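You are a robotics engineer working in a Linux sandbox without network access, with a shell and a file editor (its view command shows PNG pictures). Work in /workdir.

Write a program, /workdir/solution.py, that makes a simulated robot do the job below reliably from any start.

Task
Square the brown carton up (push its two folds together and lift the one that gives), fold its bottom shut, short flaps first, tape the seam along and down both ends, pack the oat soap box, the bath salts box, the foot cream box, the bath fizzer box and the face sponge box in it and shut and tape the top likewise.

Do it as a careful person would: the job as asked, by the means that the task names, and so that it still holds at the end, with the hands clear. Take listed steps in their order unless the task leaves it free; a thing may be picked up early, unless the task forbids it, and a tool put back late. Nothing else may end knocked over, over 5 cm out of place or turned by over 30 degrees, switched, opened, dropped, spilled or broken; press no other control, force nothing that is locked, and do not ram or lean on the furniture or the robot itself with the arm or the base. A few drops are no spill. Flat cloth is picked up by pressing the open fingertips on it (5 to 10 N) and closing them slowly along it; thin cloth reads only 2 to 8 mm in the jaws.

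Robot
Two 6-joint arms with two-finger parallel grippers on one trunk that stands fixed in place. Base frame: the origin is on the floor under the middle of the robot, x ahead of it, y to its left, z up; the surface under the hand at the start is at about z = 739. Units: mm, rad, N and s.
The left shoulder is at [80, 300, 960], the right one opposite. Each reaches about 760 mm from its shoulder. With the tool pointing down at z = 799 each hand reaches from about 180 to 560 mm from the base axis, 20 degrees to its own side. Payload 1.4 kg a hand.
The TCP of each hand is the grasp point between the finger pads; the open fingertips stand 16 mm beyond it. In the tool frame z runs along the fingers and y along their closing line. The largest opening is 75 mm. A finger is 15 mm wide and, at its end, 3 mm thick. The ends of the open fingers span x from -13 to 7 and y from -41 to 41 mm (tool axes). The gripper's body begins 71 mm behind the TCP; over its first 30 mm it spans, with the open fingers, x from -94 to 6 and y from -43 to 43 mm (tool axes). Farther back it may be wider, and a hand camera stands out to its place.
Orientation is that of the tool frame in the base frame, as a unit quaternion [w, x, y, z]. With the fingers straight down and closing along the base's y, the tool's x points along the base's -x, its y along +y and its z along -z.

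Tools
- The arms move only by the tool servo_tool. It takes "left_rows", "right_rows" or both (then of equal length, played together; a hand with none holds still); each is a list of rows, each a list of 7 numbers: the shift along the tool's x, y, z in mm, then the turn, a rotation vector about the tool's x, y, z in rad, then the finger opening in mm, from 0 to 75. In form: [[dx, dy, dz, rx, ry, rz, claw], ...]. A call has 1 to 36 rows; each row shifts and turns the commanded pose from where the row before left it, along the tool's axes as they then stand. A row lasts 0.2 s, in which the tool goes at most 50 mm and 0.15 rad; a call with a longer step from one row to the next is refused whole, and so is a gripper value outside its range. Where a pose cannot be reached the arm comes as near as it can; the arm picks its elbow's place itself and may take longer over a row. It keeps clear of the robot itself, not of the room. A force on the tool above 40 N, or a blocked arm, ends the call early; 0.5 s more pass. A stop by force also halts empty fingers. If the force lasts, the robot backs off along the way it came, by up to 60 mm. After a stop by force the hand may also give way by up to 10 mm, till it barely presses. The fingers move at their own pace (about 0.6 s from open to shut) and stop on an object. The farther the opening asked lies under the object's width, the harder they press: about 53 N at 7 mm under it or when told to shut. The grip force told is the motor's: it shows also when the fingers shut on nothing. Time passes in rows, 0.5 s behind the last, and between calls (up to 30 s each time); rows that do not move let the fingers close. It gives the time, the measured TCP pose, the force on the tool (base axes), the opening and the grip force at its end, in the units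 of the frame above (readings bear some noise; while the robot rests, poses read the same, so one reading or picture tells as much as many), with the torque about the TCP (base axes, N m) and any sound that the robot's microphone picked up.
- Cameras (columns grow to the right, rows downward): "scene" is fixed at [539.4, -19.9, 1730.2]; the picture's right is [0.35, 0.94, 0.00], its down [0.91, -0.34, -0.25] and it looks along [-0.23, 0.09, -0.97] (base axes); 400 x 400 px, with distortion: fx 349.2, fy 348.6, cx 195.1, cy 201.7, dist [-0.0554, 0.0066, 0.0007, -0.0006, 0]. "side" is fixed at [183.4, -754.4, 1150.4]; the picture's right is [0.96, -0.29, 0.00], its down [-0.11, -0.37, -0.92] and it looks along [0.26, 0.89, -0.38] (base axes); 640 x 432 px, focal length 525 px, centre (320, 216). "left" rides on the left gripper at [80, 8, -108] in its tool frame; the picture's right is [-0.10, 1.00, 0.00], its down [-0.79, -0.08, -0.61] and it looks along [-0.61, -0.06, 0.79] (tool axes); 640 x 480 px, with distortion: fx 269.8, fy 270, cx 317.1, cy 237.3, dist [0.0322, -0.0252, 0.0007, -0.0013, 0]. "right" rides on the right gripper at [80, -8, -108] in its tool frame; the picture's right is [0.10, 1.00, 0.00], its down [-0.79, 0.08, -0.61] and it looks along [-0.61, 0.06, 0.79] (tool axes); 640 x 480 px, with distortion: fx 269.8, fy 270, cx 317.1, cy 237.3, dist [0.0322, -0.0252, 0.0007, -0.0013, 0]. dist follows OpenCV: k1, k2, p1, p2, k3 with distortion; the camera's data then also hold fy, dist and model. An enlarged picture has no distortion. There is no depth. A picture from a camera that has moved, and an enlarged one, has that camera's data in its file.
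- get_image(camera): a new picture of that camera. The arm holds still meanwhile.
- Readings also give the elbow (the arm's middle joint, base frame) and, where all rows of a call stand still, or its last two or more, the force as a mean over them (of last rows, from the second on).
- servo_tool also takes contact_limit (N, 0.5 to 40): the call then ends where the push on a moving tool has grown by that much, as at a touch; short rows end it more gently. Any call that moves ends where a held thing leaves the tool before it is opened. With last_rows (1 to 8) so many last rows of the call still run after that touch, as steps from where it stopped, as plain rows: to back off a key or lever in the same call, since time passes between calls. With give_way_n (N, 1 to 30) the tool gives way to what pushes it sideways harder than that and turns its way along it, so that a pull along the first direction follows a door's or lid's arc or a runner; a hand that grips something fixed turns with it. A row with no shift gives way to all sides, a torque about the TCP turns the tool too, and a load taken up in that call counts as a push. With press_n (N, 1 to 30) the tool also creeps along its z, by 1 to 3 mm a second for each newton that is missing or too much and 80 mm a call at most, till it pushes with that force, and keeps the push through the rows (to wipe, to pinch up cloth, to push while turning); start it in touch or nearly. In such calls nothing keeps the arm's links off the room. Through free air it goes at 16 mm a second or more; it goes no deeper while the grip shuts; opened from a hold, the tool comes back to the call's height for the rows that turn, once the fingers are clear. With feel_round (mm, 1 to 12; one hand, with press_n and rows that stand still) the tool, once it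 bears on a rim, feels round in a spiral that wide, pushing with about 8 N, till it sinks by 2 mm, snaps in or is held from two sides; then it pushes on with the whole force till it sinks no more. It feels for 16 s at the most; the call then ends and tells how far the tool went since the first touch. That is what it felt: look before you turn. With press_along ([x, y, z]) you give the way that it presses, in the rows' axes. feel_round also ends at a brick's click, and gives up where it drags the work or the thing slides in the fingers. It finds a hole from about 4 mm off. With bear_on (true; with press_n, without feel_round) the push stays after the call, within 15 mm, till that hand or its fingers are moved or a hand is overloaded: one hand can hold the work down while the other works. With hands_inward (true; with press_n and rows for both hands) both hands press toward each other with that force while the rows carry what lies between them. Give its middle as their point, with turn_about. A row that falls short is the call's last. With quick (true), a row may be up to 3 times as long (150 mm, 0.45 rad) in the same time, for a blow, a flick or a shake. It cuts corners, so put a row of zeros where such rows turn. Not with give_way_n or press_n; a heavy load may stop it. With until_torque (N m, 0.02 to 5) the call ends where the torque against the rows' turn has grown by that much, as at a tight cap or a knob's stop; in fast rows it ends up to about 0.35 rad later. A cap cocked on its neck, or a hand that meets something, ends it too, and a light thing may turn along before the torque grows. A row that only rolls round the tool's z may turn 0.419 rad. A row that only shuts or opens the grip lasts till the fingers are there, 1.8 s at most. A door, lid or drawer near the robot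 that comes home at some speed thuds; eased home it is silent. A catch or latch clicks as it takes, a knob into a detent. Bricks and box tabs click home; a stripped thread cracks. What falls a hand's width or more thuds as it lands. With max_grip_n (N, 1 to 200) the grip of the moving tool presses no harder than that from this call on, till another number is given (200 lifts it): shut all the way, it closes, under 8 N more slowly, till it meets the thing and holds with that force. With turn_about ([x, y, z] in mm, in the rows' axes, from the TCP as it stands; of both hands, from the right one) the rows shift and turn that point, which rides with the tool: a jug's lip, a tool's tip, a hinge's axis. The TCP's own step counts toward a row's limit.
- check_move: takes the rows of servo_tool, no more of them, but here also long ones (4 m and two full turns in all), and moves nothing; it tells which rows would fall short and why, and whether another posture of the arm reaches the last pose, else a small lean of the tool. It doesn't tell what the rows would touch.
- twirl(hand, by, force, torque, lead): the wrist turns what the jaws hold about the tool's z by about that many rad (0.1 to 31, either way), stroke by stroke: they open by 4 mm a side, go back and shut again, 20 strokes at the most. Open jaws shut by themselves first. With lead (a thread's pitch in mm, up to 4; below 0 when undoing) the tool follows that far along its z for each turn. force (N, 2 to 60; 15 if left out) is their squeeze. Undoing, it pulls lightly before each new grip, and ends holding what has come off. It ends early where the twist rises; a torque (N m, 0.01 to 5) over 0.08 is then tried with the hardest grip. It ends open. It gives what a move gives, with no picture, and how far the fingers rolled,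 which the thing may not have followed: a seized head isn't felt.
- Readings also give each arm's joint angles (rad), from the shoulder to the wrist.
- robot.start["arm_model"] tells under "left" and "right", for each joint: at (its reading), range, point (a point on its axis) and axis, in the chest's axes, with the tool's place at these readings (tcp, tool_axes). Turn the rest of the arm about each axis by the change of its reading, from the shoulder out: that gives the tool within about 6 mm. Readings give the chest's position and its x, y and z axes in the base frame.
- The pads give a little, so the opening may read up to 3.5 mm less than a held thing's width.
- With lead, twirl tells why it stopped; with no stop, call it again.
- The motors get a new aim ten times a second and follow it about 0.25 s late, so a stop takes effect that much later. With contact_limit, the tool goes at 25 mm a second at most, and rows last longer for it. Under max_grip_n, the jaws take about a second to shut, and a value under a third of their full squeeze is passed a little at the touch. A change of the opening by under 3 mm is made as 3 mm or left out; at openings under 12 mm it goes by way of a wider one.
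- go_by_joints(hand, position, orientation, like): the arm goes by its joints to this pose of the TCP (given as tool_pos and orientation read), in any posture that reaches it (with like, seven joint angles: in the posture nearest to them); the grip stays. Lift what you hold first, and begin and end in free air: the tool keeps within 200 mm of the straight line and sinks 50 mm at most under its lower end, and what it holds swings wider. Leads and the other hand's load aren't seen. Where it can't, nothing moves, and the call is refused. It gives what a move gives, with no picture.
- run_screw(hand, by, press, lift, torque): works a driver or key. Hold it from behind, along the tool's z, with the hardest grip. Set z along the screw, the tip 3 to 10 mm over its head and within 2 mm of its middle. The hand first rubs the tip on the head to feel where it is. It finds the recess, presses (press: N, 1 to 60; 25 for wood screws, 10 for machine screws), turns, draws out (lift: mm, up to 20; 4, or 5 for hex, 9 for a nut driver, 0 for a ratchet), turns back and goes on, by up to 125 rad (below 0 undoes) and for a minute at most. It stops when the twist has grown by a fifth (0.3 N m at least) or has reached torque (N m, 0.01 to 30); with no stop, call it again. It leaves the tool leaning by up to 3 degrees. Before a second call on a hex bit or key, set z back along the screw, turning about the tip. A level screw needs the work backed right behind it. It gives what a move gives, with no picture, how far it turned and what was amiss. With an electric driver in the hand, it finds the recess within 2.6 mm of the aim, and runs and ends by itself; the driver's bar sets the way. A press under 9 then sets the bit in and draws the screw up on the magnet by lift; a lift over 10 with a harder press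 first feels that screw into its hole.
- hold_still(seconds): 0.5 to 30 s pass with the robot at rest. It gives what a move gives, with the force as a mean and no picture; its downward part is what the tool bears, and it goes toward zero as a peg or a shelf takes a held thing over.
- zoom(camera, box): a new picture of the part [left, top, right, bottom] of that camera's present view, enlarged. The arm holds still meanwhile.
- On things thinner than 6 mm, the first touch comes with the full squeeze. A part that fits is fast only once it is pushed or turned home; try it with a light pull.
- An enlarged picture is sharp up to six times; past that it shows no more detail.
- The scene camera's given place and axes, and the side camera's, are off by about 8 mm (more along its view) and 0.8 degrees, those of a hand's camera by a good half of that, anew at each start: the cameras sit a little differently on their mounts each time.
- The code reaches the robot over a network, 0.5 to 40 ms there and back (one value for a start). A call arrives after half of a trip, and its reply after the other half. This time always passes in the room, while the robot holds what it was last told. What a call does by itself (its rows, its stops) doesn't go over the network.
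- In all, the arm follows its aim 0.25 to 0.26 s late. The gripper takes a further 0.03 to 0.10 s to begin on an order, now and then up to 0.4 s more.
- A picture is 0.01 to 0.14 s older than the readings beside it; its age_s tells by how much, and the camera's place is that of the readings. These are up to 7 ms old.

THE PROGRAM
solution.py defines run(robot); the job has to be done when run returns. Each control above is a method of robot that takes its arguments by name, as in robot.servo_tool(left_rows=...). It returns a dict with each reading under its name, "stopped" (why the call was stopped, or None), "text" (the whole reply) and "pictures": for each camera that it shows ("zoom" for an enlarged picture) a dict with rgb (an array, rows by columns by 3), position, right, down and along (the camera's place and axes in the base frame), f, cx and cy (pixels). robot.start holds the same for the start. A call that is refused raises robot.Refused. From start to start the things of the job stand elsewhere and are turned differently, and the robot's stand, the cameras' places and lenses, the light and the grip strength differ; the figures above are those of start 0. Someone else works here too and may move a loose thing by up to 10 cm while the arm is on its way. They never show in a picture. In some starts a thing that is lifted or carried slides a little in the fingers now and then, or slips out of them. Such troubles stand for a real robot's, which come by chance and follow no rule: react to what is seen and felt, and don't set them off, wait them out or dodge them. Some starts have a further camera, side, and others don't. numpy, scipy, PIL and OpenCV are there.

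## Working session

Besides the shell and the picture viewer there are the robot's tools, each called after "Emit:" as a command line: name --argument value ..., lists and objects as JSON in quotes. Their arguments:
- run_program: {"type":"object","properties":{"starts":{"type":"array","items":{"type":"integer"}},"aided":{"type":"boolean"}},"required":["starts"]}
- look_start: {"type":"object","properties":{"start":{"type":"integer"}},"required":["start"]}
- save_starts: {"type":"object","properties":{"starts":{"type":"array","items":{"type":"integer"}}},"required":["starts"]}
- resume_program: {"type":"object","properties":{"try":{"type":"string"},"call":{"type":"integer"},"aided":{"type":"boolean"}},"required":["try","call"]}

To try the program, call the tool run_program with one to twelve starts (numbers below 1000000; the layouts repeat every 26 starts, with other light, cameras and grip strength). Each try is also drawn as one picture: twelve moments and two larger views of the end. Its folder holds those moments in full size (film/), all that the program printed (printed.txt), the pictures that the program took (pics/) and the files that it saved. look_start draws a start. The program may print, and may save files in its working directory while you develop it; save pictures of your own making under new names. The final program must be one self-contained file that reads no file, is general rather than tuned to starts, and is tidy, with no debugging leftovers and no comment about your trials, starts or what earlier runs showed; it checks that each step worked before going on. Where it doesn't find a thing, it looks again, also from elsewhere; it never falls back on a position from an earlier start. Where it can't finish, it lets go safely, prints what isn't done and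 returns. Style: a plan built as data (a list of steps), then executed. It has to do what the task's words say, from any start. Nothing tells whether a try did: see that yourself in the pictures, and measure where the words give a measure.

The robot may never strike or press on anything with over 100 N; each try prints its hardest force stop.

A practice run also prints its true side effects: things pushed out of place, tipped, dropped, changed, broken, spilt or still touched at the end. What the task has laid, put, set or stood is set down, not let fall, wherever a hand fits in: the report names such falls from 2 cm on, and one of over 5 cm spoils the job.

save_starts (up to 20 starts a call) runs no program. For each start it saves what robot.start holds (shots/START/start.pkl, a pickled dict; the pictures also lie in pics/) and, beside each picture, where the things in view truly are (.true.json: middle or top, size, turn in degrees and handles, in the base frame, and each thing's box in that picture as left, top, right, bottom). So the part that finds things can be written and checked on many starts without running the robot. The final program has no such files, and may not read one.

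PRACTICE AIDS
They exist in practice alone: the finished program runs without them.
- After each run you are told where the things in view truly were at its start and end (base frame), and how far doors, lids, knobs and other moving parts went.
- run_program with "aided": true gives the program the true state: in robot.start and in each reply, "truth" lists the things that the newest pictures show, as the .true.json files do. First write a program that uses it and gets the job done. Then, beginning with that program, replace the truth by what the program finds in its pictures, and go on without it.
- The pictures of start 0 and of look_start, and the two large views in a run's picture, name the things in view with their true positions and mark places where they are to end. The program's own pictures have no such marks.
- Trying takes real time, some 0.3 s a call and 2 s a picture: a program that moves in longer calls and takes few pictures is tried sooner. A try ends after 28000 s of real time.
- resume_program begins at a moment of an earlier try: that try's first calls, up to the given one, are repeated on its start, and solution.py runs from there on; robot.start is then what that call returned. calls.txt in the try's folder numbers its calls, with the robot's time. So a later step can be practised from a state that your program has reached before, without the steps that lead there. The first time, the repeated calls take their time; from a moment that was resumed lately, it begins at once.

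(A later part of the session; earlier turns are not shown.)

Emit:
run_program --starts '[0,3,6,9,10,11,14,17,19,20,23,25]' --aided true

```text
start 0: the program ran to its end; ended at 221 s after 96 calls; force stops 0; side effects: parcel tray r was pushed out of place; picture: runs/088_start0/film.png
truly, at the start (base frame, mm): brown carton middle [398.0, -30.0, 741.0], turned -106.0 degrees; oat soap box middle [334.0, 368.0, 762.0], turned -111.0 degrees; brown carton inside top [355.0, -18.0, 818.0], turned -106.0 degrees; bath salts box middle [418.0, 337.0, 765.0], turned -106.0 degrees; foot cream box middle [344.0, 260.0, 762.0], turned 163.0 degrees; bath fizzer box middle [274.0, 200.0, 766.0], turned 157.0 degrees; face sponge box middle [359.0, 172.0, 761.0], turned 166.0 degrees; gift tray middle [348.0, 273.0, 746.0], turned 161.0 degrees; brown carton left bottom flap middle [326.0, 27.0, 748.0], turned to 0.0 degrees (shut 90.0, open 0.0); brown carton front bottom flap middle [313.0, -6.0, 741.0], turned to 0.0 degrees (shut 90.0, open 0.0); brown carton back bottom flap middle [272.0, -151.0, 750.0], turned to 0.0 degrees (shut 90.0, open 0.0); brown carton left wall middle [408.0, 4.0, 748.0], turned to 2.0 degrees (shut 90.0, open 0.0); brown carton right bottom flap middle [267.0, -185.0, 744.0], turned to -0.0 degrees (shut 90.0, open 0.0); brown carton back wall middle [358.0, -174.0, 750.0], turned to 178.0 degrees (shut 90.0, open 0.0); brown carton right wall middle [348.0, -208.0, 744.0], turned to 2.0 degrees (shut 90.0, open 0.0); brown carton left top flap middle [489.0, -19.0, 748.0], turned to 0.0 degrees (shut 90.0, open 0.0)
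truly, at the end (base frame, mm): brown carton middle [450.0, -118.0, 741.0], turned -94.0 degrees; oat soap box middle [334.0, 368.0, 762.0], turned -111.0 degrees; brown carton inside top [406.0, -115.0, 818.0], turned -94.0 degrees; bath salts box middle [418.0, 337.0, 765.0], turned -106.0 degrees; foot cream box middle [344.0, 260.0, 762.0], turned 163.0 degrees; bath fizzer box middle [274.0, 200.0, 766.0], turned 157.0 degrees; face sponge box middle [359.0, 172.0, 761.0], turned 166.0 degrees; brown carton left bottom flap middle [368.0, -77.0, 748.0], turned to 0.1 degrees (shut 90.0, open 0.0); brown carton left wall middle [453.0, -83.0, 748.0], turned to 2.0 degrees (shut 90.0, open 0.0); brown carton front bottom flap middle [362.0, -112.0, 741.0], turned to -0.0 degrees (shut 90.0, open 0.0); gift tray middle [348.0, 273.0, 746.0], turned 161.0 degrees; brown carton back bottom flap middle [352.0, -261.0, 750.0], turned to 0.0 degrees (shut 90.0, open 0.0); brown carton right bottom flap middle [353.0, -297.0, 744.0], turned to 0.1 degrees (shut 90.0, open 0.0); brown carton left top flap middle [537.0, -88.0, 748.0], turned to 0.1 degrees (shut 90.0, open 0.0); brown carton front top flap middle [539.0, -124.0, 741.0], turned to 0.0 degrees (shut 90.0, open 0.0); brown carton back wall middle [440.0, -267.0, 750.0], turned to 178.0 degrees (shut 90.0, open 0.0)
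truly, parts that move: brown carton left bottom flap turns from 90 (shut) to 0 (open) degrees: 0 at the start, 0 to 0.1 on the way, 0.1 at the end; brown carton front bottom flap turns from 90 (shut) to 0 (open) degrees: 0 at the start, 0 to 0 on the way, -0 at the end; brown carton back bottom flap turns from 90 (shut) to 0 (open) degrees: 0 at the start, 0 to 0 on the way, 0 at the end; brown carton left wall turns from 90 (shut) to 0 (open) degrees: 2 at the start, 2 to 2 on the way, 2 at the end; brown carton right bottom flap turns from 90 (shut) to 0 (open) degrees: -0 at the start, -0 to 0.1 on the way, 0.1 at the end; brown carton back wall turns from 90 (shut) to 0 (open) degrees: 178 at the start, 178 to 178 on the way, 178 at the end; brown carton right wall turns from 90 (shut) to 0 (open) degrees: 2 at the start, 2 to 2 on the way, 2 at the end; brown carton left top flap turns from 90 (shut) to 0 (open) degrees: 0 at the start, 0 to 0.1 on the way, 0.1 at the end
[1] a fingertip has slipped over its fold
[1] the arms have no room for moving the carton
[1] the arms have no room for moving the carton
[1] STOPPED
last step 1

start 3: the program ran to its end; ended at 2012 s after 1072 calls; force stops 0; side effects: none; picture: runs/088_start3/film.png
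truly, at the start (base frame, mm): brown carton middle [472.0, -103.0, 747.0], turned -79.0 degrees; oat soap box middle [436.0, 275.0, 768.0], turned -94.0 degrees; brown carton inside top [428.0, -111.0, 824.0], turned -79.0 degrees; bath salts box middle [526.0, 271.0, 771.0], turned -89.0 degrees; foot cream box middle [478.0, 175.0, 768.0], turned -180.0 degrees; bath fizzer box middle [429.0, 97.0, 772.0], turned 174.0 degrees; face sponge box middle [519.0, 96.0, 767.0], turned -177.0 degrees; brown carton left bottom flap middle [382.0, -84.0, 753.0], turned to 0.0 degrees (shut 90.0, open 0.0); brown carton front bottom flap middle [384.0, -119.0, 747.0], turned to 0.0 degrees (shut 90.0, open 0.0); brown carton left wall middle [465.0, -68.0, 753.0], turned to 2.0 degrees (shut 90.0, open 0.0); gift tray middle [478.0, 189.0, 752.0], turned 178.0 degrees; brown carton back bottom flap middle [412.0, -267.0, 756.0], turned to 0.0 degrees (shut 90.0, open 0.0); brown carton left top flap middle [549.0, -53.0, 753.0], turned to 0.0 degrees (shut 90.0, open 0.0); brown carton front top flap middle [559.0, -86.0, 747.0], turned to 0.0 degrees (shut 90.0, open 0.0); brown carton back wall middle [499.0, -250.0, 756.0], turned to 178.0 degrees (shut 90.0, open 0.0); brown carton right bottom flap middle [423.0, -300.0, 750.0], turned to -0.0 degrees (shut 90.0, open 0.0)
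truly, at the end (base frame, mm): brown carton middle [491.0, -116.0, 798.0], turned -55.0 degrees; oat soap box middle [391.0, -192.0, 768.0], turned 125.0 degrees; brown carton inside top [429.0, -160.0, 753.0], turned -55.0 degrees; bath salts box middle [470.0, -134.0, 771.0], turned 125.0 degrees; foot cream box middle [427.0, -164.0, 768.0], turned -55.0 degrees; bath fizzer box middle [406.0, -180.0, 804.0], turned -57.0 degrees; face sponge box middle [460.0, -144.0, 805.0], turned -54.0 degrees; brown carton left top flap middle [387.0, -101.0, 844.0], turned to 90.0 degrees (shut 90.0, open 0.0); brown carton left wall middle [365.0, -71.0, 798.0], turned to 88.7 degrees (shut 90.0, open 0.0); brown carton back top flap middle [399.0, -185.0, 848.0], turned to 90.2 degrees (shut 90.0, open 0.0); gift tray middle [478.0, 189.0, 752.0], turned 178.0 degrees; brown carton back wall middle [368.0, -208.0, 798.0], turned to 91.3 degrees (shut 90.0, open 0.0); brown carton front top flap middle [460.0, -138.0, 848.0], turned to 90.3 degrees (shut 90.0, open 0.0); brown carton left bottom flap middle [387.0, -101.0, 751.0], turned to 89.7 degrees (shut 90.0, open 0.0); brown carton right top flap middle [472.0, -222.0, 844.0], turned to 90.0 degrees (shut 90.0, open 0.0); brown carton front bottom flap middle [460.0, -138.0, 747.0], turned to 90.0 degrees (shut 90.0, open 0.0)
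truly, parts that move: brown carton left bottom flap turns from 90 (shut) to 0 (open) degrees: 0 at the start, 0 to 143.2 on the way, 89.7 at the end; brown carton front bottom flap turns from 90 (shut) to 0 (open) degrees: 0 at the start, -3.3 to 90.3 on the way, 90 at the end; brown carton left wall turns from 90 (shut) to 0 (open) degrees: 2 at the start, 2 to 135 on the way, 88.7 at the end; brown carton back bottom flap turns from 90 (shut) to 0 (open) degrees: 0 at the start, -13.6 to 90.3 on the way, 90 at the end; brown carton left top flap turns from 90 (shut) to 0 (open) degrees: 0 at the start, -1 to 145.4 on the way, 90 at the end; brown carton front top flap turns from 90 (shut) to 0 (open) degrees: 0 at the start, 0 to 90.4 on the way, 90.3 at the end; brown carton back wall turns from 90 (shut) to 0 (open) degrees: 178 at the start, 45 to 178 on the way, 91.3 at the end; brown carton right bottom flap turns from 90 (shut) to 0 (open) degrees: -0 at the start, -0 to 144.1 on the way, 89.7 at the end
[4] a short flap has not been creased
[11] the gap between the boxes is too narrow
[17] the tape does not hold the flaps
[17] the tape does not hold the flaps
[17] the tape does not hold the flaps
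[17] STOPPED
last step 17

start 6: the program ran to its end; ended at 1195 s after 624 calls; force stops 0; side effects: oat soap box was let fall 2 cm into its place; picture: runs/088_start6/film.png
truly, at the start (base frame, mm): brown carton middle [359.0, -161.0, 743.0], turned -129.0 degrees; oat soap box middle [443.0, 56.0, 764.0], turned -26.0 degrees; brown carton inside top [324.0, -132.0, 819.0], turned -129.0 degrees; bath salts box middle [481.0, 138.0, 767.0], turned -21.0 degrees; foot cream box middle [552.0, 58.0, 764.0], turned -112.0 degrees; bath fizzer box middle [607.0, -17.0, 768.0], turned -118.0 degrees; face sponge box middle [641.0, 67.0, 763.0], turned -109.0 degrees; brown carton left wall middle [381.0, -133.0, 749.0], turned to 2.0 degrees (shut 90.0, open 0.0); brown carton left top flap middle [447.0, -187.0, 749.0], turned to 0.0 degrees (shut 90.0, open 0.0); brown carton left bottom flap middle [315.0, -80.0, 749.0], turned to 0.0 degrees (shut 90.0, open 0.0); brown carton front top flap middle [427.0, -217.0, 743.0], turned to 0.0 degrees (shut 90.0, open 0.0); brown carton front bottom flap middle [290.0, -104.0, 743.0], turned to 0.0 degrees (shut 90.0, open 0.0); brown carton back wall middle [264.0, -277.0, 752.0], turned to 178.0 degrees (shut 90.0, open 0.0); brown carton back top flap middle [332.0, -333.0, 752.0], turned to 0.0 degrees (shut 90.0, open 0.0); brown carton back bottom flap middle [195.0, -220.0, 752.0], turned to 0.0 degrees (shut 90.0, open 0.0); brown carton right wall middle [241.0, -304.0, 745.0], turned to 2.0 degrees (shut 90.0, open 0.0)
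truly, at the end (base frame, mm): brown carton middle [431.0, -159.0, 793.0], turned -129.0 degrees; oat soap box middle [332.0, -81.0, 764.0], turned 51.0 degrees; brown carton inside top [372.0, -110.0, 749.0], turned -129.0 degrees; bath salts box middle [411.0, -141.0, 767.0], turned -129.0 degrees; foot cream box middle [372.0, -110.0, 764.0], turned 51.0 degrees; bath fizzer box middle [610.0, -13.0, 768.0], turned -112.0 degrees; face sponge box middle [632.0, -170.0, 756.0], turned -87.0 degrees; brown carton back top flap middle [311.0, -62.0, 882.0], turned to -1.0 degrees (shut 90.0, open 0.0); brown carton back wall middle [311.0, -63.0, 793.0], turned to 91.0 degrees (shut 90.0, open 0.0); brown carton left top flap middle [442.0, -25.0, 878.0], turned to 1.2 degrees (shut 90.0, open 0.0); brown carton right top flap middle [300.0, -197.0, 878.0], turned to -0.0 degrees (shut 90.0, open 0.0); brown carton back bottom flap middle [341.0, -87.0, 743.0], turned to 90.1 degrees (shut 90.0, open 0.0); brown carton left wall middle [442.0, -24.0, 793.0], turned to 89.0 degrees (shut 90.0, open 0.0); brown carton front top flap middle [431.0, -158.0, 882.0], turned to 0.5 degrees (shut 90.0, open 0.0); brown carton right wall middle [300.0, -197.0, 793.0], turned to 89.0 degrees (shut 90.0, open 0.0); brown carton left bottom flap middle [419.0, -54.0, 746.0], turned to 89.8 degrees (shut 90.0, open 0.0)
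truly, parts that move: brown carton left wall turns from 90 (shut) to 0 (open) degrees: 2 at the start, 2 to 135 on the way, 89 at the end; brown carton left top flap turns from 90 (shut) to 0 (open) degrees: 0 at the start, 0 to 1.4 on the way, 1.2 at the end; brown carton left bottom flap turns from 90 (shut) to 0 (open) degrees: 0 at the start, 0 to 144.6 on the way, 89.8 at the end; brown carton front top flap turns from 90 (shut) to 0 (open) degrees: 0 at the start, 0 to 1.1 on the way, 0.5 at the end; brown carton front bottom flap turns from 90 (shut) to 0 (open) degrees: 0 at the start, 0 to 90.3 on the way, 90.1 at the end; brown carton back wall turns from 90 (shut) to 0 (open) degrees: 178 at the start, 45 to 178 on the way, 91 at the end; brown carton back top flap turns from 90 (shut) to 0 (open) degrees: 0 at the start, -1 to 2.1 on the way, -1 at the end; brown carton back bottom flap turns from 90 (shut) to 0 (open) degrees: 0 at the start, -12.4 to 90.3 on the way, 90.1 at the end
[7] the fingertips have slipped
[13] the face sponge box has slipped from the fingers
[13] the face sponge box has slipped from the fingers
[13] the arm has no room for moving the face sponge box
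[13] STOPPED
last step 13

start 9: the program ran to its end; ended at 477 s after 227 calls; force stops 0; side effects: none; picture: runs/088_start9/film.png
truly, at the start (base frame, mm): oat soap box middle [556.0, 3.0, 770.0], turned 43.0 degrees; brown carton inside top [468.0, -195.0, 825.0], turned -116.0 degrees; bath salts box middle [493.0, 68.0, 773.0], turned 48.0 degrees; foot cream box middle [593.0, 105.0, 770.0], turned -43.0 degrees; bath fizzer box middle [682.0, 129.0, 774.0], turned -49.0 degrees; face sponge box middle [617.0, 191.0, 769.0], turned -40.0 degrees; brown carton back bottom flap middle [363.0, -311.0, 758.0], turned to 0.0 degrees (shut 90.0, open 0.0); brown carton right bottom flap middle [351.0, -344.0, 751.0], turned to -0.0 degrees (shut 90.0, open 0.0); brown carton front bottom flap middle [428.0, -176.0, 749.0], turned to 0.0 degrees (shut 90.0, open 0.0); brown carton left bottom flap middle [447.0, -146.0, 755.0], turned to 0.0 degrees (shut 90.0, open 0.0); brown carton back wall middle [443.0, -349.0, 758.0], turned to 178.0 degrees (shut 90.0, open 0.0); brown carton right wall middle [428.0, -381.0, 751.0], turned to 2.0 degrees (shut 90.0, open 0.0); brown carton left wall middle [524.0, -183.0, 755.0], turned to 2.0 degrees (shut 90.0, open 0.0); brown carton back top flap middle [523.0, -388.0, 758.0], turned to 0.0 degrees (shut 90.0, open 0.0); gift tray middle [583.0, 95.0, 753.0], turned -45.0 degrees; brown carton front top flap middle [588.0, -253.0, 749.0], turned to 0.0 degrees (shut 90.0, open 0.0)
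truly, at the end (base frame, mm): brown carton middle [369.0, -191.0, 873.0], turned -73.0 degrees; oat soap box middle [559.0, 8.0, 770.0], turned 45.0 degrees; brown carton inside top [443.0, -169.0, 918.0], turned -73.0 degrees; bath salts box middle [493.0, 68.0, 773.0], turned 49.0 degrees; foot cream box middle [593.0, 106.0, 770.0], turned -42.0 degrees; bath fizzer box middle [682.0, 131.0, 774.0], turned -48.0 degrees; face sponge box middle [616.0, 192.0, 769.0], turned -39.0 degrees; brown carton front bottom flap middle [368.0, -191.0, 962.0], turned to -1.4 degrees (shut 90.0, open 0.0); brown carton left bottom flap middle [421.0, -102.0, 923.0], turned to 84.9 degrees (shut 90.0, open 0.0); brown carton right bottom flap middle [466.0, -242.0, 923.0], turned to 86.0 degrees (shut 90.0, open 0.0); brown carton left wall middle [411.0, -65.0, 873.0], turned to 87.5 degrees (shut 90.0, open 0.0); brown carton right wall middle [476.0, -279.0, 873.0], turned to 87.5 degrees (shut 90.0, open 0.0); brown carton front top flap middle [369.0, -191.0, 784.0], turned to -0.5 degrees (shut 90.0, open 0.0); brown carton back bottom flap middle [520.0, -152.0, 962.0], turned to -3.4 degrees (shut 90.0, open 0.0); brown carton left top flap middle [411.0, -65.0, 788.0], turned to -0.0 degrees (shut 90.0, open 0.0); brown carton right top flap middle [476.0, -279.0, 788.0], turned to -0.0 degrees (shut 90.0, open 0.0)
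truly, parts that move: brown carton back bottom flap turns from 90 (shut) to 0 (open) degrees: 0 at the start, -12.3 to 1.3 on the way, -3.4 at the end; brown carton right bottom flap turns from 90 (shut) to 0 (open) degrees: -0 at the start, -0 to 142.8 on the way, 86 at the end; brown carton front bottom flap turns from 90 (shut) to 0 (open) degrees: 0 at the start, -1.4 to 0.6 on the way, -1.4 at the end; brown carton left bottom flap turns from 90 (shut) to 0 (open) degrees: 0 at the start, -0.3 to 142.3 on the way, 84.9 at the end; brown carton back wall turns from 90 (shut) to 0 (open) degrees: 178 at the start, 45 to 178 on the way, 92.5 at the end; brown carton right wall turns from 90 (shut) to 0 (open) degrees: 2 at the start, 2 to 135 on the way, 87.5 at the end; brown carton left wall turns from 90 (shut) to 0 (open) degrees: 2 at the start, 2 to 135 on the way, 87.5 at the end; brown carton back top flap turns from 90 (shut) to 0 (open) degrees: 0 at the start, 0 to 1.9 on the way, 1.9 at the end
[4] a short flap does not stay down
[4] a short flap has not been creased
[4] a short flap has not been creased
[4] STOPPED
last step 4

start 10: the program ran to its end; ended at 1717 s after 847 calls; force stops 0; side effects: none; picture: runs/088_start10/film.png
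truly, at the start (base frame, mm): brown carton middle [402.0, 141.0, 750.0], turned -28.0 degrees; oat soap box middle [367.0, 489.0, 771.0], turned 147.0 degrees; brown carton inside top [381.0, 102.0, 826.0], turned -28.0 degrees; bath salts box middle [319.0, 413.0, 774.0], turned 152.0 degrees; foot cream box middle [259.0, 502.0, 771.0], turned 61.0 degrees; bath fizzer box middle [215.0, 583.0, 775.0], turned 55.0 degrees; face sponge box middle [170.0, 505.0, 770.0], turned 64.0 degrees; brown carton left bottom flap middle [331.0, 82.0, 756.0], turned to 0.0 degrees (shut 90.0, open 0.0); brown carton front bottom flap middle [360.0, 63.0, 750.0], turned to 0.0 degrees (shut 90.0, open 0.0); gift tray middle [271.0, 495.0, 754.0], turned 59.0 degrees; brown carton left wall middle [371.0, 158.0, 756.0], turned to 2.0 degrees (shut 90.0, open 0.0); brown carton back bottom flap middle [493.0, -8.0, 759.0], turned to 0.0 degrees (shut 90.0, open 0.0); brown carton left top flap middle [410.0, 233.0, 756.0], turned to 0.0 degrees (shut 90.0, open 0.0); brown carton front top flap middle [443.0, 220.0, 750.0], turned to 0.0 degrees (shut 90.0, open 0.0); brown carton right bottom flap middle [525.0, -21.0, 752.0], turned to -0.0 degrees (shut 90.0, open 0.0); brown carton back wall middle [534.0, 71.0, 759.0], turned to 178.0 degrees (shut 90.0, open 0.0)
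truly, at the end (base frame, mm): brown carton middle [542.0, 145.0, 800.0], turned -26.0 degrees; oat soap box middle [483.0, 34.0, 769.0], turned 154.0 degrees; brown carton inside top [508.0, 76.0, 756.0], turned -26.0 degrees; bath salts box middle [528.0, 122.0, 774.0], turned 154.0 degrees; foot cream box middle [506.0, 76.0, 771.0], turned -26.0 degrees; bath fizzer box middle [491.0, 52.0, 807.0], turned -27.0 degrees; face sponge box middle [521.0, 111.0, 808.0], turned -116.0 degrees; brown carton left top flap middle [443.0, 109.0, 847.0], turned to 90.0 degrees (shut 90.0, open 0.0); brown carton left wall middle [408.0, 125.0, 800.0], turned to 89.7 degrees (shut 90.0, open 0.0); gift tray middle [271.0, 495.0, 754.0], turned 59.0 degrees; brown carton front top flap middle [525.0, 111.0, 851.0], turned to 90.3 degrees (shut 90.0, open 0.0); brown carton left bottom flap middle [443.0, 109.0, 753.0], turned to 89.7 degrees (shut 90.0, open 0.0); brown carton back top flap middle [492.0, 41.0, 851.0], turned to 90.3 degrees (shut 90.0, open 0.0); brown carton back wall middle [475.0, 7.0, 800.0], turned to 90.3 degrees (shut 90.0, open 0.0); brown carton front bottom flap middle [525.0, 111.0, 750.0], turned to 90.0 degrees (shut 90.0, open 0.0)
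truly, parts that move: brown carton left bottom flap turns from 90 (shut) to 0 (open) degrees: 0 at the start, 0 to 143.4 on the way, 89.7 at the end; brown carton front bottom flap turns from 90 (shut) to 0 (open) degrees: 0 at the start, -3.1 to 90.3 on the way, 90 at the end; brown carton left wall turns from 90 (shut) to 0 (open) degrees: 2 at the start, 2 to 135 on the way, 89.7 at the end; brown carton back bottom flap turns from 90 (shut) to 0 (open) degrees: 0 at the start, -14.2 to 90.3 on the way, 90 at the end; brown carton left top flap turns from 90 (shut) to 0 (open) degrees: 0 at the start, 0 to 143.2 on the way, 90 at the end; brown carton front top flap turns from 90 (shut) to 0 (open) degrees: 0 at the start, -0.8 to 90.3 on the way, 90.3 at the end; brown carton right bottom flap turns from 90 (shut) to 0 (open) degrees: -0 at the start, -0.3 to 143.7 on the way, 89.7 at the end; brown carton back wall turns from 90 (shut) to 0 (open) degrees: 178 at the start, 45 to 178 on the way, 90.3 at the end
last step 18

start 11: the program ran to its end; ended at 1545 s after 826 calls; force stops 0; side effects: none; picture: runs/088_start11/film.png
truly, at the start (base frame, mm): brown carton middle [415.0, -155.0, 746.0], turned -114.0 degrees; oat soap box middle [727.0, 118.0, 767.0], turned 104.0 degrees; brown carton inside top [374.0, -138.0, 822.0], turned -114.0 degrees; bath salts box middle [640.0, 95.0, 770.0], turned 109.0 degrees; foot cream box middle [657.0, 201.0, 767.0], turned 18.0 degrees; bath fizzer box middle [679.0, 290.0, 771.0], turned 12.0 degrees; face sponge box middle [593.0, 264.0, 766.0], turned 21.0 degrees; brown carton left bottom flap middle [351.0, -89.0, 752.0], turned to 0.0 degrees (shut 90.0, open 0.0);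 brown carton front bottom flap middle [334.0, -120.0, 746.0], turned to 0.0 degrees (shut 90.0, open 0.0); brown carton left wall middle [429.0, -123.0, 752.0], turned to 2.0 degrees (shut 90.0, open 0.0); brown carton back bottom flap middle [273.0, -257.0, 755.0], turned to 0.0 degrees (shut 90.0, open 0.0); brown carton back wall middle [355.0, -293.0, 755.0], turned to 178.0 degrees (shut 90.0, open 0.0); brown carton right bottom flap middle [263.0, -291.0, 748.0], turned to -0.0 degrees (shut 90.0, open 0.0); brown carton left top flap middle [507.0, -158.0, 752.0], turned to 0.0 degrees (shut 90.0, open 0.0); brown carton front top flap middle [496.0, -191.0, 746.0], turned to 0.0 degrees (shut 90.0, open 0.0); brown carton right wall middle [340.0, -325.0, 748.0], turned to 2.0 degrees (shut 90.0, open 0.0)
truly, at the end (base frame, mm): brown carton middle [531.0, -61.0, 796.0], turned -49.0 degrees; oat soap box middle [438.0, -145.0, 767.0], turned -49.0 degrees; brown carton inside top [473.0, -112.0, 752.0], turned -49.0 degrees; bath salts box middle [511.0, -79.0, 770.0], turned 131.0 degrees; foot cream box middle [474.0, -115.0, 767.0], turned 131.0 degrees; bath fizzer box middle [452.0, -133.0, 803.0], turned 131.0 degrees; face sponge box middle [505.0, -91.0, 804.0], turned 131.0 degrees; brown carton back top flap middle [446.0, -139.0, 847.0], turned to 90.3 degrees (shut 90.0, open 0.0); brown carton back wall middle [417.0, -164.0, 796.0], turned to 91.0 degrees (shut 90.0, open 0.0); brown carton left top flap middle [426.0, -57.0, 843.0], turned to 90.0 degrees (shut 90.0, open 0.0); brown carton right top flap middle [523.0, -168.0, 843.0], turned to 90.0 degrees (shut 90.0, open 0.0); brown carton front top flap middle [502.0, -86.0, 847.0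], turned to 90.3 degrees (shut 90.0, open 0.0); brown carton left wall middle [400.0, -29.0, 796.0], turned to 89.0 degrees (shut 90.0, open 0.0); brown carton back bottom flap middle [446.0, -139.0, 746.0], turned to 90.0 degrees (shut 90.0, open 0.0); brown carton right wall middle [548.0, -196.0, 796.0], turned to 89.0 degrees (shut 90.0, open 0.0); brown carton left bottom flap middle [426.0, -57.0, 749.0], turned to 89.7 degrees (shut 90.0, open 0.0)
truly, parts that move: brown carton left bottom flap turns from 90 (shut) to 0 (open) degrees: 0 at the start, -0.4 to 145.6 on the way, 89.7 at the end; brown carton front bottom flap turns from 90 (shut) to 0 (open) degrees: 0 at the start, 0 to 90.3 on the way, 90 at the end; brown carton left wall turns from 90 (shut) to 0 (open) degrees: 2 at the start, 2 to 135 on the way, 89 at the end; brown carton back bottom flap turns from 90 (shut) to 0 (open) degrees: 0 at the start, -10.9 to 90.3 on the way, 90 at the end; brown carton back wall turns from 90 (shut) to 0 (open) degrees: 178 at the start, 45 to 178 on the way, 91 at the end; brown carton right bottom flap turns from 90 (shut) to 0 (open) degrees: -0 at the start, -0 to 143.8 on the way, 89.7 at the end; brown carton left top flap turns from 90 (shut) to 0 (open) degrees: 0 at the start, 0 to 143.5 on the way, 90 at the end; brown carton front top flap turns from 90 (shut) to 0 (open) degrees: 0 at the start, -0.4 to 90.3 on the way, 90.3 at the end
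[7] the fingertips have slipped
last step 18

start 14: the program ran to its end; ended at 679 s after 300 calls; force stops 0; side effects: none; picture: runs/088_start14/film.png
truly, at the start (base frame, mm): brown carton middle [392.0, -91.0, 745.0], turned -93.0 degrees; oat soap box middle [350.0, 125.0, 766.0], turned 14.0 degrees; brown carton inside top [347.0, -88.0, 822.0], turned -93.0 degrees; bath salts box middle [326.0, 212.0, 769.0], turned 19.0 degrees; foot cream box middle [432.0, 196.0, 766.0], turned -72.0 degrees; bath fizzer box middle [522.0, 174.0, 770.0], turned -78.0 degrees; face sponge box middle [494.0, 260.0, 765.0], turned -69.0 degrees; brown carton left bottom flap middle [309.0, -51.0, 751.0], turned to 0.0 degrees (shut 90.0, open 0.0); brown carton front bottom flap middle [303.0, -86.0, 745.0], turned to 0.0 degrees (shut 90.0, open 0.0); brown carton left wall middle [394.0, -56.0, 751.0], turned to 2.0 degrees (shut 90.0, open 0.0); brown carton back bottom flap middle [295.0, -236.0, 754.0], turned to 0.0 degrees (shut 90.0, open 0.0); brown carton back wall middle [383.0, -241.0, 754.0], turned to 178.0 degrees (shut 90.0, open 0.0); brown carton left top flap middle [479.0, -61.0, 751.0], turned to 0.0 degrees (shut 90.0, open 0.0); brown carton front top flap middle [481.0, -96.0, 745.0], turned to 0.0 degrees (shut 90.0, open 0.0); gift tray middle [419.0, 192.0, 750.0], turned -74.0 degrees; brown carton right bottom flap middle [296.0, -271.0, 748.0], turned to -0.0 degrees (shut 90.0, open 0.0)
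truly, at the end (base frame, mm): brown carton middle [439.0, -123.0, 870.0], turned -57.0 degrees; oat soap box middle [350.0, 125.0, 766.0], turned 15.0 degrees; brown carton inside top [504.0, -82.0, 914.0], turned -57.0 degrees; bath salts box middle [326.0, 212.0, 769.0], turned 19.0 degrees; foot cream box middle [432.0, 196.0, 766.0], turned -72.0 degrees; bath fizzer box middle [522.0, 177.0, 770.0], turned -78.0 degrees; face sponge box middle [494.0, 260.0, 765.0], turned -69.0 degrees; brown carton left bottom flap middle [464.0, -20.0, 919.0], turned to 86.0 degrees (shut 90.0, open 0.0); brown carton left wall middle [444.0, 12.0, 870.0], turned to 89.7 degrees (shut 90.0, open 0.0); brown carton back bottom flap middle [547.0, -55.0, 948.0], turned to 43.5 degrees (shut 90.0, open 0.0); brown carton front bottom flap middle [455.0, -113.0, 954.0], turned to 28.7 degrees (shut 90.0, open 0.0); gift tray middle [419.0, 192.0, 750.0], turned -74.0 degrees; brown carton left top flap middle [444.0, 11.0, 785.0], turned to 1.5 degrees (shut 90.0, open 0.0); brown carton back wall middle [569.0, -41.0, 870.0], turned to 90.3 degrees (shut 90.0, open 0.0); red tape gun middle [379.0, -477.0, 779.0], turned -1.0 degrees; brown carton right bottom flap middle [544.0, -144.0, 919.0], turned to 86.8 degrees (shut 90.0, open 0.0)
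truly, parts that move: brown carton left bottom flap turns from 90 (shut) to 0 (open) degrees: 0 at the start, -0.2 to 143.7 on the way, 86 at the end; brown carton front bottom flap turns from 90 (shut) to 0 (open) degrees: 0 at the start, -1.5 to 47.5 on the way, 28.7 at the end; brown carton left wall turns from 90 (shut) to 0 (open) degrees: 2 at the start, 2 to 135 on the way, 89.7 at the end; brown carton back bottom flap turns from 90 (shut) to 0 (open) degrees: 0 at the start, -18 to 59.9 on the way, 43.5 at the end; brown carton back wall turns from 90 (shut) to 0 (open) degrees: 178 at the start, 45 to 178 on the way, 90.3 at the end; brown carton left top flap turns from 90 (shut) to 0 (open) degrees: 0 at the start, 0 to 2 on the way, 1.5 at the end; brown carton front top flap turns from 90 (shut) to 0 (open) degrees: 0 at the start, -1.4 to 1.4 on the way, 0.3 at the end; brown carton right bottom flap turns from 90 (shut) to 0 (open) degrees: -0 at the start, -0 to 143.7 on the way, 86.8 at the end
[5] a long flap has not been folded
[5] a long flap has not been folded
[5] a long flap has not been folded
[5] STOPPED
last step 5

start 17: the program ran to its end; ended at 539 s after 182 calls; force stops 0; side effects: none; picture: runs/088_start17/film.png
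truly, at the start (base frame, mm): brown carton middle [501.0, 172.0, 735.0], turned -55.0 degrees; oat soap box middle [420.0, 455.0, 756.0], turned -150.0 degrees; brown carton inside top [464.0, 147.0, 812.0], turned -55.0 degrees; bath salts box middle [466.0, 377.0, 759.0], turned -145.0 degrees; foot cream box middle [360.0, 365.0, 756.0], turned 124.0 degrees; bath fizzer box middle [267.0, 362.0, 760.0], turned 118.0 degrees; face sponge box middle [316.0, 286.0, 755.0], turned 127.0 degrees; gift tray middle [372.0, 372.0, 740.0], turned 122.0 degrees; brown carton left bottom flap middle [411.0, 153.0, 741.0], turned to 0.0 degrees (shut 90.0, open 0.0); brown carton front bottom flap middle [428.0, 122.0, 735.0], turned to 0.0 degrees (shut 90.0, open 0.0); brown carton back bottom flap middle [513.0, -2.0, 744.0], turned to 0.0 degrees (shut 90.0, open 0.0); brown carton right bottom flap middle [536.0, -28.0, 737.0], turned to -0.0 degrees (shut 90.0, open 0.0); brown carton left wall middle [481.0, 201.0, 741.0], turned to 2.0 degrees (shut 90.0, open 0.0); brown carton back wall middle [586.0, 49.0, 744.0], turned to 178.0 degrees (shut 90.0, open 0.0); brown carton right wall middle [606.0, 20.0, 737.0], turned to 2.0 degrees (shut 90.0, open 0.0); brown carton left top flap middle [551.0, 249.0, 741.0], turned to 0.0 degrees (shut 90.0, open 0.0)
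truly, at the end (base frame, mm): brown carton middle [413.0, 199.0, 872.0], turned -103.0 degrees; oat soap box middle [420.0, 455.0, 756.0], turned -150.0 degrees; brown carton inside top [491.0, 181.0, 910.0], turned -103.0 degrees; bath salts box middle [464.0, 381.0, 759.0], turned -149.0 degrees; foot cream box middle [360.0, 365.0, 756.0], turned 124.0 degrees; bath fizzer box middle [267.0, 362.0, 760.0], turned 118.0 degrees; face sponge box middle [316.0, 289.0, 755.0], turned 125.0 degrees; brown carton front bottom flap middle [421.0, 197.0, 961.0], turned to 1.1 degrees (shut 90.0, open 0.0); brown carton right bottom flap middle [464.0, 56.0, 950.0], turned to -0.0 degrees (shut 90.0, open 0.0); brown carton left bottom flap middle [515.0, 273.0, 950.0], turned to 1.3 degrees (shut 90.0, open 0.0); brown carton right wall middle [457.0, 58.0, 866.0], turned to 77.3 degrees (shut 90.0, open 0.0); brown carton back bottom flap middle [559.0, 132.0, 948.0], turned to -0.5 degrees (shut 90.0, open 0.0); brown carton left wall middle [508.0, 275.0, 866.0], turned to 77.3 degrees (shut 90.0, open 0.0); brown carton front top flap middle [406.0, 201.0, 784.0], turned to 0.7 degrees (shut 90.0, open 0.0); brown carton back wall middle [551.0, 134.0, 859.0], turned to 102.7 degrees (shut 90.0, open 0.0); brown carton right top flap middle [449.0, 59.0, 781.0], turned to -0.0 degrees (shut 90.0, open 0.0)
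truly, parts that move: brown carton left bottom flap turns from 90 (shut) to 0 (open) degrees: 0 at the start, 0 to 2.2 on the way, 1.3 at the end; brown carton front bottom flap turns from 90 (shut) to 0 (open) degrees: 0 at the start, 0 to 1.2 on the way, 1.1 at the end; brown carton back bottom flap turns from 90 (shut) to 0 (open) degrees: 0 at the start, -13.8 to 1.7 on the way, -0.5 at the end; brown carton right bottom flap turns from 90 (shut) to 0 (open) degrees: -0 at the start, -0 to -0 on the way, -0 at the end; brown carton left wall turns from 90 (shut) to 0 (open) degrees: 2 at the start, 2 to 135 on the way, 77.3 at the end; brown carton back wall turns from 90 (shut) to 0 (open) degrees: 178 at the start, 45 to 178 on the way, 102.7 at the end; brown carton right wall turns from 90 (shut) to 0 (open) degrees: 2 at the start, 2 to 135 on the way, 77.3 at the end; brown carton left top flap turns from 90 (shut) to 0 (open) degrees: 0 at the start, 0 to 1.3 on the way, 0.9 at the end
[3] the carton is not to be seen
[3] the carton is not to be seen
[3] the carton is not to be seen
[3] STOPPED
last step 3

start 19: the program ran to its end; ended at 901 s after 368 calls; force stops 0; side effects: none; picture: runs/088_start19/film.png
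truly, at the start (base frame, mm): brown carton middle [419.0, 148.0, 742.0], turned -47.0 degrees; oat soap box middle [163.0, 467.0, 763.0], turned -53.0 degrees; brown carton inside top [387.0, 118.0, 818.0], turned -47.0 degrees; bath salts box middle [235.0, 521.0, 766.0], turned -48.0 degrees; foot cream box middle [260.0, 417.0, 763.0], turned -139.0 degrees; bath fizzer box middle [274.0, 326.0, 767.0], turned -145.0 degrees; face sponge box middle [343.0, 384.0, 762.0], turned -136.0 degrees; brown carton left bottom flap middle [333.0, 116.0, 748.0], turned to 0.0 degrees (shut 90.0, open 0.0); brown carton front bottom flap middle [354.0, 88.0, 742.0], turned to 0.0 degrees (shut 90.0, open 0.0); gift tray middle [251.0, 428.0, 746.0], turned -141.0 degrees; brown carton back bottom flap middle [457.0, -22.0, 751.0], turned to 0.0 degrees (shut 90.0, open 0.0); brown carton left wall middle [395.0, 174.0, 748.0], turned to 2.0 degrees (shut 90.0, open 0.0); brown carton right bottom flap middle [483.0, -45.0, 744.0], turned to -0.0 degrees (shut 90.0, open 0.0); brown carton back wall middle [522.0, 39.0, 751.0], turned to 178.0 degrees (shut 90.0, open 0.0); brown carton left top flap middle [458.0, 232.0, 748.0], turned to 0.0 degrees (shut 90.0, open 0.0); brown carton front top flap middle [484.0, 209.0, 742.0], turned to 0.0 degrees (shut 90.0, open 0.0)
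truly, at the end (base frame, mm): brown carton middle [460.0, -78.0, 866.0], turned -18.0 degrees; oat soap box middle [163.0, 467.0, 763.0], turned -53.0 degrees; brown carton inside top [483.0, -5.0, 911.0], turned -18.0 degrees; bath salts box middle [235.0, 521.0, 766.0], turned -48.0 degrees; foot cream box middle [260.0, 417.0, 763.0], turned -139.0 degrees; bath fizzer box middle [274.0, 326.0, 767.0], turned -146.0 degrees; face sponge box middle [343.0, 384.0, 762.0], turned -136.0 degrees; brown carton left bottom flap middle [415.0, 16.0, 914.0], turned to 88.4 degrees (shut 90.0, open 0.0); brown carton front bottom flap middle [468.0, -52.0, 944.0], turned to 44.8 degrees (shut 90.0, open 0.0); brown carton left wall middle [379.0, 28.0, 866.0], turned to 88.0 degrees (shut 90.0, open 0.0); brown carton back bottom flap middle [514.0, 76.0, 954.0], turned to -14.5 degrees (shut 90.0, open 0.0); brown carton back wall middle [511.0, 67.0, 866.0], turned to 92.0 degrees (shut 90.0, open 0.0); brown carton left top flap middle [380.0, 28.0, 781.0], turned to 0.8 degrees (shut 90.0, open 0.0); brown carton right bottom flap middle [556.0, -26.0, 915.0], turned to 86.3 degrees (shut 90.0, open 0.0); brown carton front top flap middle [460.0, -78.0, 777.0], turned to -0.1 degrees (shut 90.0, open 0.0); brown carton back top flap middle [511.0, 66.0, 777.0], turned to 2.1 degrees (shut 90.0, open 0.0)
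truly, parts that move: brown carton left bottom flap turns from 90 (shut) to 0 (open) degrees: 0 at the start, -5.3 to 144.4 on the way, 88.4 at the end; brown carton front bottom flap turns from 90 (shut) to 0 (open) degrees: 0 at the start, -2.4 to 57.6 on the way, 44.8 at the end; brown carton back bottom flap turns from 90 (shut) to 0 (open) degrees: 0 at the start, -14.5 to 0.1 on the way, -14.5 at the end; brown carton left wall turns from 90 (shut) to 0 (open) degrees: 2 at the start, 2 to 135 on the way, 88 at the end; brown carton right bottom flap turns from 90 (shut) to 0 (open) degrees: -0 at the start, -0.6 to 143.5 on the way, 86.3 at the end; brown carton back wall turns from 90 (shut) to 0 (open) degrees: 178 at the start, 45 to 178 on the way, 92 at the end; brown carton left top flap turns from 90 (shut) to 0 (open) degrees: 0 at the start, 0 to 0.8 on the way, 0.8 at the end; brown carton front top flap turns from 90 (shut) to 0 (open) degrees: 0 at the start, -0.7 to 1.3 on the way, -0.1 at the end
[5] a long flap has not been folded
[5] a long flap has not been folded
[5] a long flap has not been folded
[5] STOPPED
last step 5

start 20: the program ran to its end; ended at 895 s after 450 calls; force stops 0; side effects: none; picture: runs/088_start20/film.png
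truly, at the start (base frame, mm): oat soap box middle [422.0, 99.0, 769.0], turned 14.0 degrees; brown carton inside top [381.0, -104.0, 824.0], turned -111.0 degrees; bath salts box middle [399.0, 186.0, 772.0], turned 19.0 degrees; foot cream box middle [505.0, 170.0, 769.0], turned -72.0 degrees; bath fizzer box middle [594.0, 148.0, 773.0], turned -78.0 degrees; face sponge box middle [567.0, 234.0, 768.0], turned -69.0 degrees; brown carton front bottom flap middle [340.0, -88.0, 748.0], turned to 0.0 degrees (shut 90.0, open 0.0); brown carton left bottom flap middle [356.0, -57.0, 754.0], turned to 0.0 degrees (shut 90.0, open 0.0); brown carton back bottom flap middle [286.0, -228.0, 757.0], turned to 0.0 degrees (shut 90.0, open 0.0); brown carton left wall middle [435.0, -88.0, 754.0], turned to 2.0 degrees (shut 90.0, open 0.0); brown carton back wall middle [369.0, -260.0, 757.0], turned to 178.0 degrees (shut 90.0, open 0.0); brown carton right bottom flap middle [277.0, -262.0, 750.0], turned to -0.0 degrees (shut 90.0, open 0.0); brown carton right wall middle [356.0, -293.0, 750.0], turned to 2.0 degrees (shut 90.0, open 0.0); gift tray middle [491.0, 166.0, 752.0], turned -74.0 degrees; brown carton left top flap middle [515.0, -118.0, 754.0], turned to 0.0 degrees (shut 90.0, open 0.0); brown carton front top flap middle [506.0, -153.0, 748.0], turned to 0.0 degrees (shut 90.0, open 0.0)
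truly, at the end (base frame, mm): brown carton middle [509.0, -75.0, 901.0], turned -89.0 degrees; oat soap box middle [423.0, 109.0, 769.0], turned 18.0 degrees; brown carton inside top [553.0, -74.0, 825.0], turned -89.0 degrees; bath salts box middle [399.0, 186.0, 772.0], turned 19.0 degrees; foot cream box middle [505.0, 170.0, 769.0], turned -72.0 degrees; bath fizzer box middle [594.0, 148.0, 773.0], turned -78.0 degrees; face sponge box middle [567.0, 234.0, 768.0], turned -69.0 degrees; brown carton front top flap middle [420.0, -77.0, 901.0], turned to 1.2 degrees (shut 90.0, open 0.0); brown carton right top flap middle [426.0, -189.0, 825.0], turned to -0.0 degrees (shut 90.0, open 0.0); brown carton left top flap middle [421.0, 34.0, 824.0], turned to 0.1 degrees (shut 90.0, open 0.0); brown carton right wall middle [511.0, -187.0, 824.0], turned to 89.9 degrees (shut 90.0, open 0.0); brown carton left wall middle [506.0, 36.0, 824.0], turned to 89.9 degrees (shut 90.0, open 0.0); brown carton right bottom flap middle [557.0, -148.0, 825.0], turned to 89.9 degrees (shut 90.0, open 0.0); brown carton left bottom flap middle [554.0, -1.0, 825.0], turned to 89.9 degrees (shut 90.0, open 0.0); brown carton front bottom flap middle [559.0, -74.0, 863.0], turned to 90.2 degrees (shut 90.0, open 0.0); brown carton back bottom flap middle [559.0, -74.0, 786.0], turned to 90.2 degrees (shut 90.0, open 0.0)
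truly, parts that move: brown carton front bottom flap turns from 90 (shut) to 0 (open) degrees: 0 at the start, -1.3 to 90.3 on the way, 90.2 at the end; brown carton left bottom flap turns from 90 (shut) to 0 (open) degrees: 0 at the start, -1 to 143.7 on the way, 89.9 at the end; brown carton back bottom flap turns from 90 (shut) to 0 (open) degrees: 0 at the start, -9.8 to 90.3 on the way, 90.2 at the end; brown carton left wall turns from 90 (shut) to 0 (open) degrees: 2 at the start, 2 to 135 on the way, 89.9 at the end; brown carton back wall turns from 90 (shut) to 0 (open) degrees: 178 at the start, 45 to 178 on the way, 90.1 at the end; brown carton right bottom flap turns from 90 (shut) to 0 (open) degrees: -0 at the start, -0.6 to 142.8 on the way, 89.9 at the end; brown carton right wall turns from 90 (shut) to 0 (open) degrees: 2 at the start, 2 to 135 on the way, 89.9 at the end; brown carton left top flap turns from 90 (shut) to 0 (open) degrees: 0 at the start, 0 to 0.1 on the way, 0.1 at the end
[4] a short flap has not been creased
[7] the fingertips have slipped
[7] the fingertips have slipped
[7] the fingertips have slipped
[7] STOPPED
last step 7

start 23: the program ran to its end; ended at 503 s after 212 calls; force stops 0; side effects: none; picture: runs/088_start23/film.png
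truly, at the start (base frame, mm): brown carton middle [461.0, 232.0, 732.0], turned -47.0 degrees; oat soap box middle [254.0, 366.0, 753.0], turned 23.0 degrees; brown carton inside top [429.0, 202.0, 809.0], turned -47.0 degrees; bath salts box middle [217.0, 448.0, 756.0], turned 28.0 degrees; foot cream box middle [324.0, 449.0, 753.0], turned -63.0 degrees; bath fizzer box middle [416.0, 441.0, 757.0], turned -69.0 degrees; face sponge box middle [376.0, 522.0, 752.0], turned -60.0 degrees; gift tray middle [311.0, 443.0, 737.0], turned -65.0 degrees; brown carton front bottom flap middle [397.0, 172.0, 732.0], turned to 0.0 degrees (shut 90.0, open 0.0); brown carton left bottom flap middle [375.0, 200.0, 738.0], turned to 0.0 degrees (shut 90.0, open 0.0); brown carton left wall middle [437.0, 258.0, 738.0], turned to 2.0 degrees (shut 90.0, open 0.0); brown carton back bottom flap middle [499.0, 62.0, 741.0], turned to 0.0 degrees (shut 90.0, open 0.0); brown carton left top flap middle [499.0, 316.0, 738.0], turned to 0.0 degrees (shut 90.0, open 0.0); brown carton right bottom flap middle [526.0, 40.0, 735.0], turned to -0.0 degrees (shut 90.0, open 0.0); brown carton front top flap middle [526.0, 293.0, 732.0], turned to 0.0 degrees (shut 90.0, open 0.0); brown carton back wall middle [564.0, 123.0, 741.0], turned to 178.0 degrees (shut 90.0, open 0.0)
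truly, at the end (base frame, mm): brown carton middle [412.0, 140.0, 857.0], turned -90.0 degrees; oat soap box middle [254.0, 366.0, 753.0], turned 23.0 degrees; brown carton inside top [489.0, 140.0, 901.0], turned -90.0 degrees; bath salts box middle [217.0, 448.0, 756.0], turned 28.0 degrees; foot cream box middle [324.0, 449.0, 753.0], turned -63.0 degrees; bath fizzer box middle [387.0, 443.0, 757.0], turned -91.0 degrees; face sponge box middle [376.0, 522.0, 752.0], turned -60.0 degrees; brown carton front bottom flap middle [411.0, 140.0, 946.0], turned to -1.4 degrees (shut 90.0, open 0.0); brown carton right bottom flap middle [490.0, 40.0, 939.0], turned to 22.7 degrees (shut 90.0, open 0.0); brown carton left bottom flap middle [488.0, 234.0, 938.0], turned to 23.7 degrees (shut 90.0, open 0.0); brown carton right wall middle [490.0, 25.0, 857.0], turned to 87.5 degrees (shut 90.0, open 0.0); brown carton back bottom flap middle [566.0, 135.0, 946.0], turned to -1.0 degrees (shut 90.0, open 0.0); brown carton left wall middle [488.0, 249.0, 857.0], turned to 87.5 degrees (shut 90.0, open 0.0); brown carton front top flap middle [412.0, 140.0, 768.0], turned to 0.7 degrees (shut 90.0, open 0.0); brown carton back wall middle [566.0, 135.0, 857.0], turned to 92.5 degrees (shut 90.0, open 0.0); brown carton right top flap middle [489.0, 25.0, 772.0], turned to -0.0 degrees (shut 90.0, open 0.0)
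truly, parts that move: brown carton front bottom flap turns from 90 (shut) to 0 (open) degrees: 0 at the start, -3 to 4.9 on the way, -1.4 at the end; brown carton left bottom flap turns from 90 (shut) to 0 (open) degrees: 0 at the start, 0 to 46.5 on the way, 23.7 at the end; brown carton left wall turns from 90 (shut) to 0 (open) degrees: 2 at the start, 2 to 135 on the way, 87.5 at the end; brown carton back bottom flap turns from 90 (shut) to 0 (open) degrees: 0 at the start, -12.9 to 0 on the way, -1 at the end; brown carton left top flap turns from 90 (shut) to 0 (open) degrees: 0 at the start, 0 to 0.2 on the way, 0.1 at the end; brown carton right bottom flap turns from 90 (shut) to 0 (open) degrees: -0 at the start, -0.1 to 46.4 on the way, 22.7 at the end; brown carton front top flap turns from 90 (shut) to 0 (open) degrees: 0 at the start, 0 to 1.2 on the way, 0.7 at the end; brown carton back wall turns from 90 (shut) to 0 (open) degrees: 178 at the start, 45 to 178 on the way, 92.5 at the end
[4] a short flap has not been creased
[4] a short flap has not been creased
[4] the carton is not to be seen
[4] STOPPED
last step 4

start 25: the program ran to its end; ended at 1645 s after 849 calls; force stops 0; side effects: none; picture: runs/088_start25/film.png
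truly, at the start (base frame, mm): brown carton middle [454.0, -90.0, 745.0], turned -91.0 degrees; oat soap box middle [657.0, 261.0, 766.0], turned 177.0 degrees; brown carton inside top [409.0, -89.0, 822.0], turned -91.0 degrees; bath salts box middle [654.0, 171.0, 769.0], turned -178.0 degrees; foot cream box middle [558.0, 217.0, 766.0], turned 91.0 degrees; bath fizzer box middle [478.0, 264.0, 770.0], turned 85.0 degrees; face sponge box middle [479.0, 174.0, 765.0], turned 94.0 degrees; brown carton left bottom flap middle [370.0, -52.0, 751.0], turned to 0.0 degrees (shut 90.0, open 0.0); brown carton front bottom flap middle [365.0, -87.0, 745.0], turned to 0.0 degrees (shut 90.0, open 0.0); brown carton back bottom flap middle [362.0, -237.0, 754.0], turned to 0.0 degrees (shut 90.0, open 0.0); brown carton left wall middle [455.0, -54.0, 751.0], turned to 2.0 degrees (shut 90.0, open 0.0); brown carton right bottom flap middle [365.0, -273.0, 748.0], turned to -0.0 degrees (shut 90.0, open 0.0); brown carton back wall middle [451.0, -239.0, 754.0], turned to 178.0 degrees (shut 90.0, open 0.0); brown carton right wall middle [450.0, -275.0, 748.0], turned to 2.0 degrees (shut 90.0, open 0.0); brown carton left top flap middle [540.0, -56.0, 751.0], turned to 0.0 degrees (shut 90.0, open 0.0); brown carton front top flap middle [543.0, -92.0, 745.0], turned to 0.0 degrees (shut 90.0, open 0.0)
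truly, at the end (base frame, mm): brown carton middle [542.0, -45.0, 796.0], turned -45.0 degrees; oat soap box middle [453.0, -134.0, 766.0], turned -45.0 degrees; brown carton inside top [487.0, -99.0, 751.0], turned -45.0 degrees; bath salts box middle [523.0, -64.0, 769.0], turned 134.0 degrees; foot cream box middle [488.0, -103.0, 766.0], turned 134.0 degrees; bath fizzer box middle [467.0, -121.0, 802.0], turned -47.0 degrees; face sponge box middle [515.0, -76.0, 803.0], turned 43.0 degrees; brown carton back top flap middle [462.0, -128.0, 846.0], turned to 90.2 degrees (shut 90.0, open 0.0); brown carton back wall middle [435.0, -155.0, 796.0], turned to 91.4 degrees (shut 90.0, open 0.0); brown carton left top flap middle [437.0, -47.0, 842.0], turned to 90.0 degrees (shut 90.0, open 0.0); brown carton right top flap middle [540.0, -153.0, 842.0], turned to 90.0 degrees (shut 90.0, open 0.0); red tape gun middle [439.0, -455.0, 779.0], turned 1.0 degrees; tape tray middle [436.0, -448.0, 750.0], turned -90.0 degrees; brown carton left wall middle [409.0, -21.0, 796.0], turned to 88.6 degrees (shut 90.0, open 0.0); brown carton front top flap middle [515.0, -71.0, 846.0], turned to 90.3 degrees (shut 90.0, open 0.0); brown carton back bottom flap middle [462.0, -128.0, 745.0], turned to 90.0 degrees (shut 90.0, open 0.0)
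truly, parts that move: brown carton left bottom flap turns from 90 (shut) to 0 (open) degrees: 0 at the start, 0 to 145.3 on the way, 89.7 at the end; brown carton front bottom flap turns from 90 (shut) to 0 (open) degrees: 0 at the start, 0 to 90.3 on the way, 90 at the end; brown carton back bottom flap turns from 90 (shut) to 0 (open) degrees: 0 at the start, -14.1 to 90.3 on the way, 90 at the end; brown carton left wall turns from 90 (shut) to 0 (open) degrees: 2 at the start, 2 to 135 on the way, 88.6 at the end; brown carton right bottom flap turns from 90 (shut) to 0 (open) degrees: -0 at the start, -0 to 144.1 on the way, 89.7 at the end; brown carton back wall turns from 90 (shut) to 0 (open) degrees: 178 at the start, 45 to 178 on the way, 91.4 at the end; brown carton right wall turns from 90 (shut) to 0 (open) degrees: 2 at the start, 2 to 135 on the way, 88.6 at the end; brown carton left top flap turns from 90 (shut) to 0 (open) degrees: 0 at the start, 0 to 143.7 on the way, 90 at the end
last step 18
```

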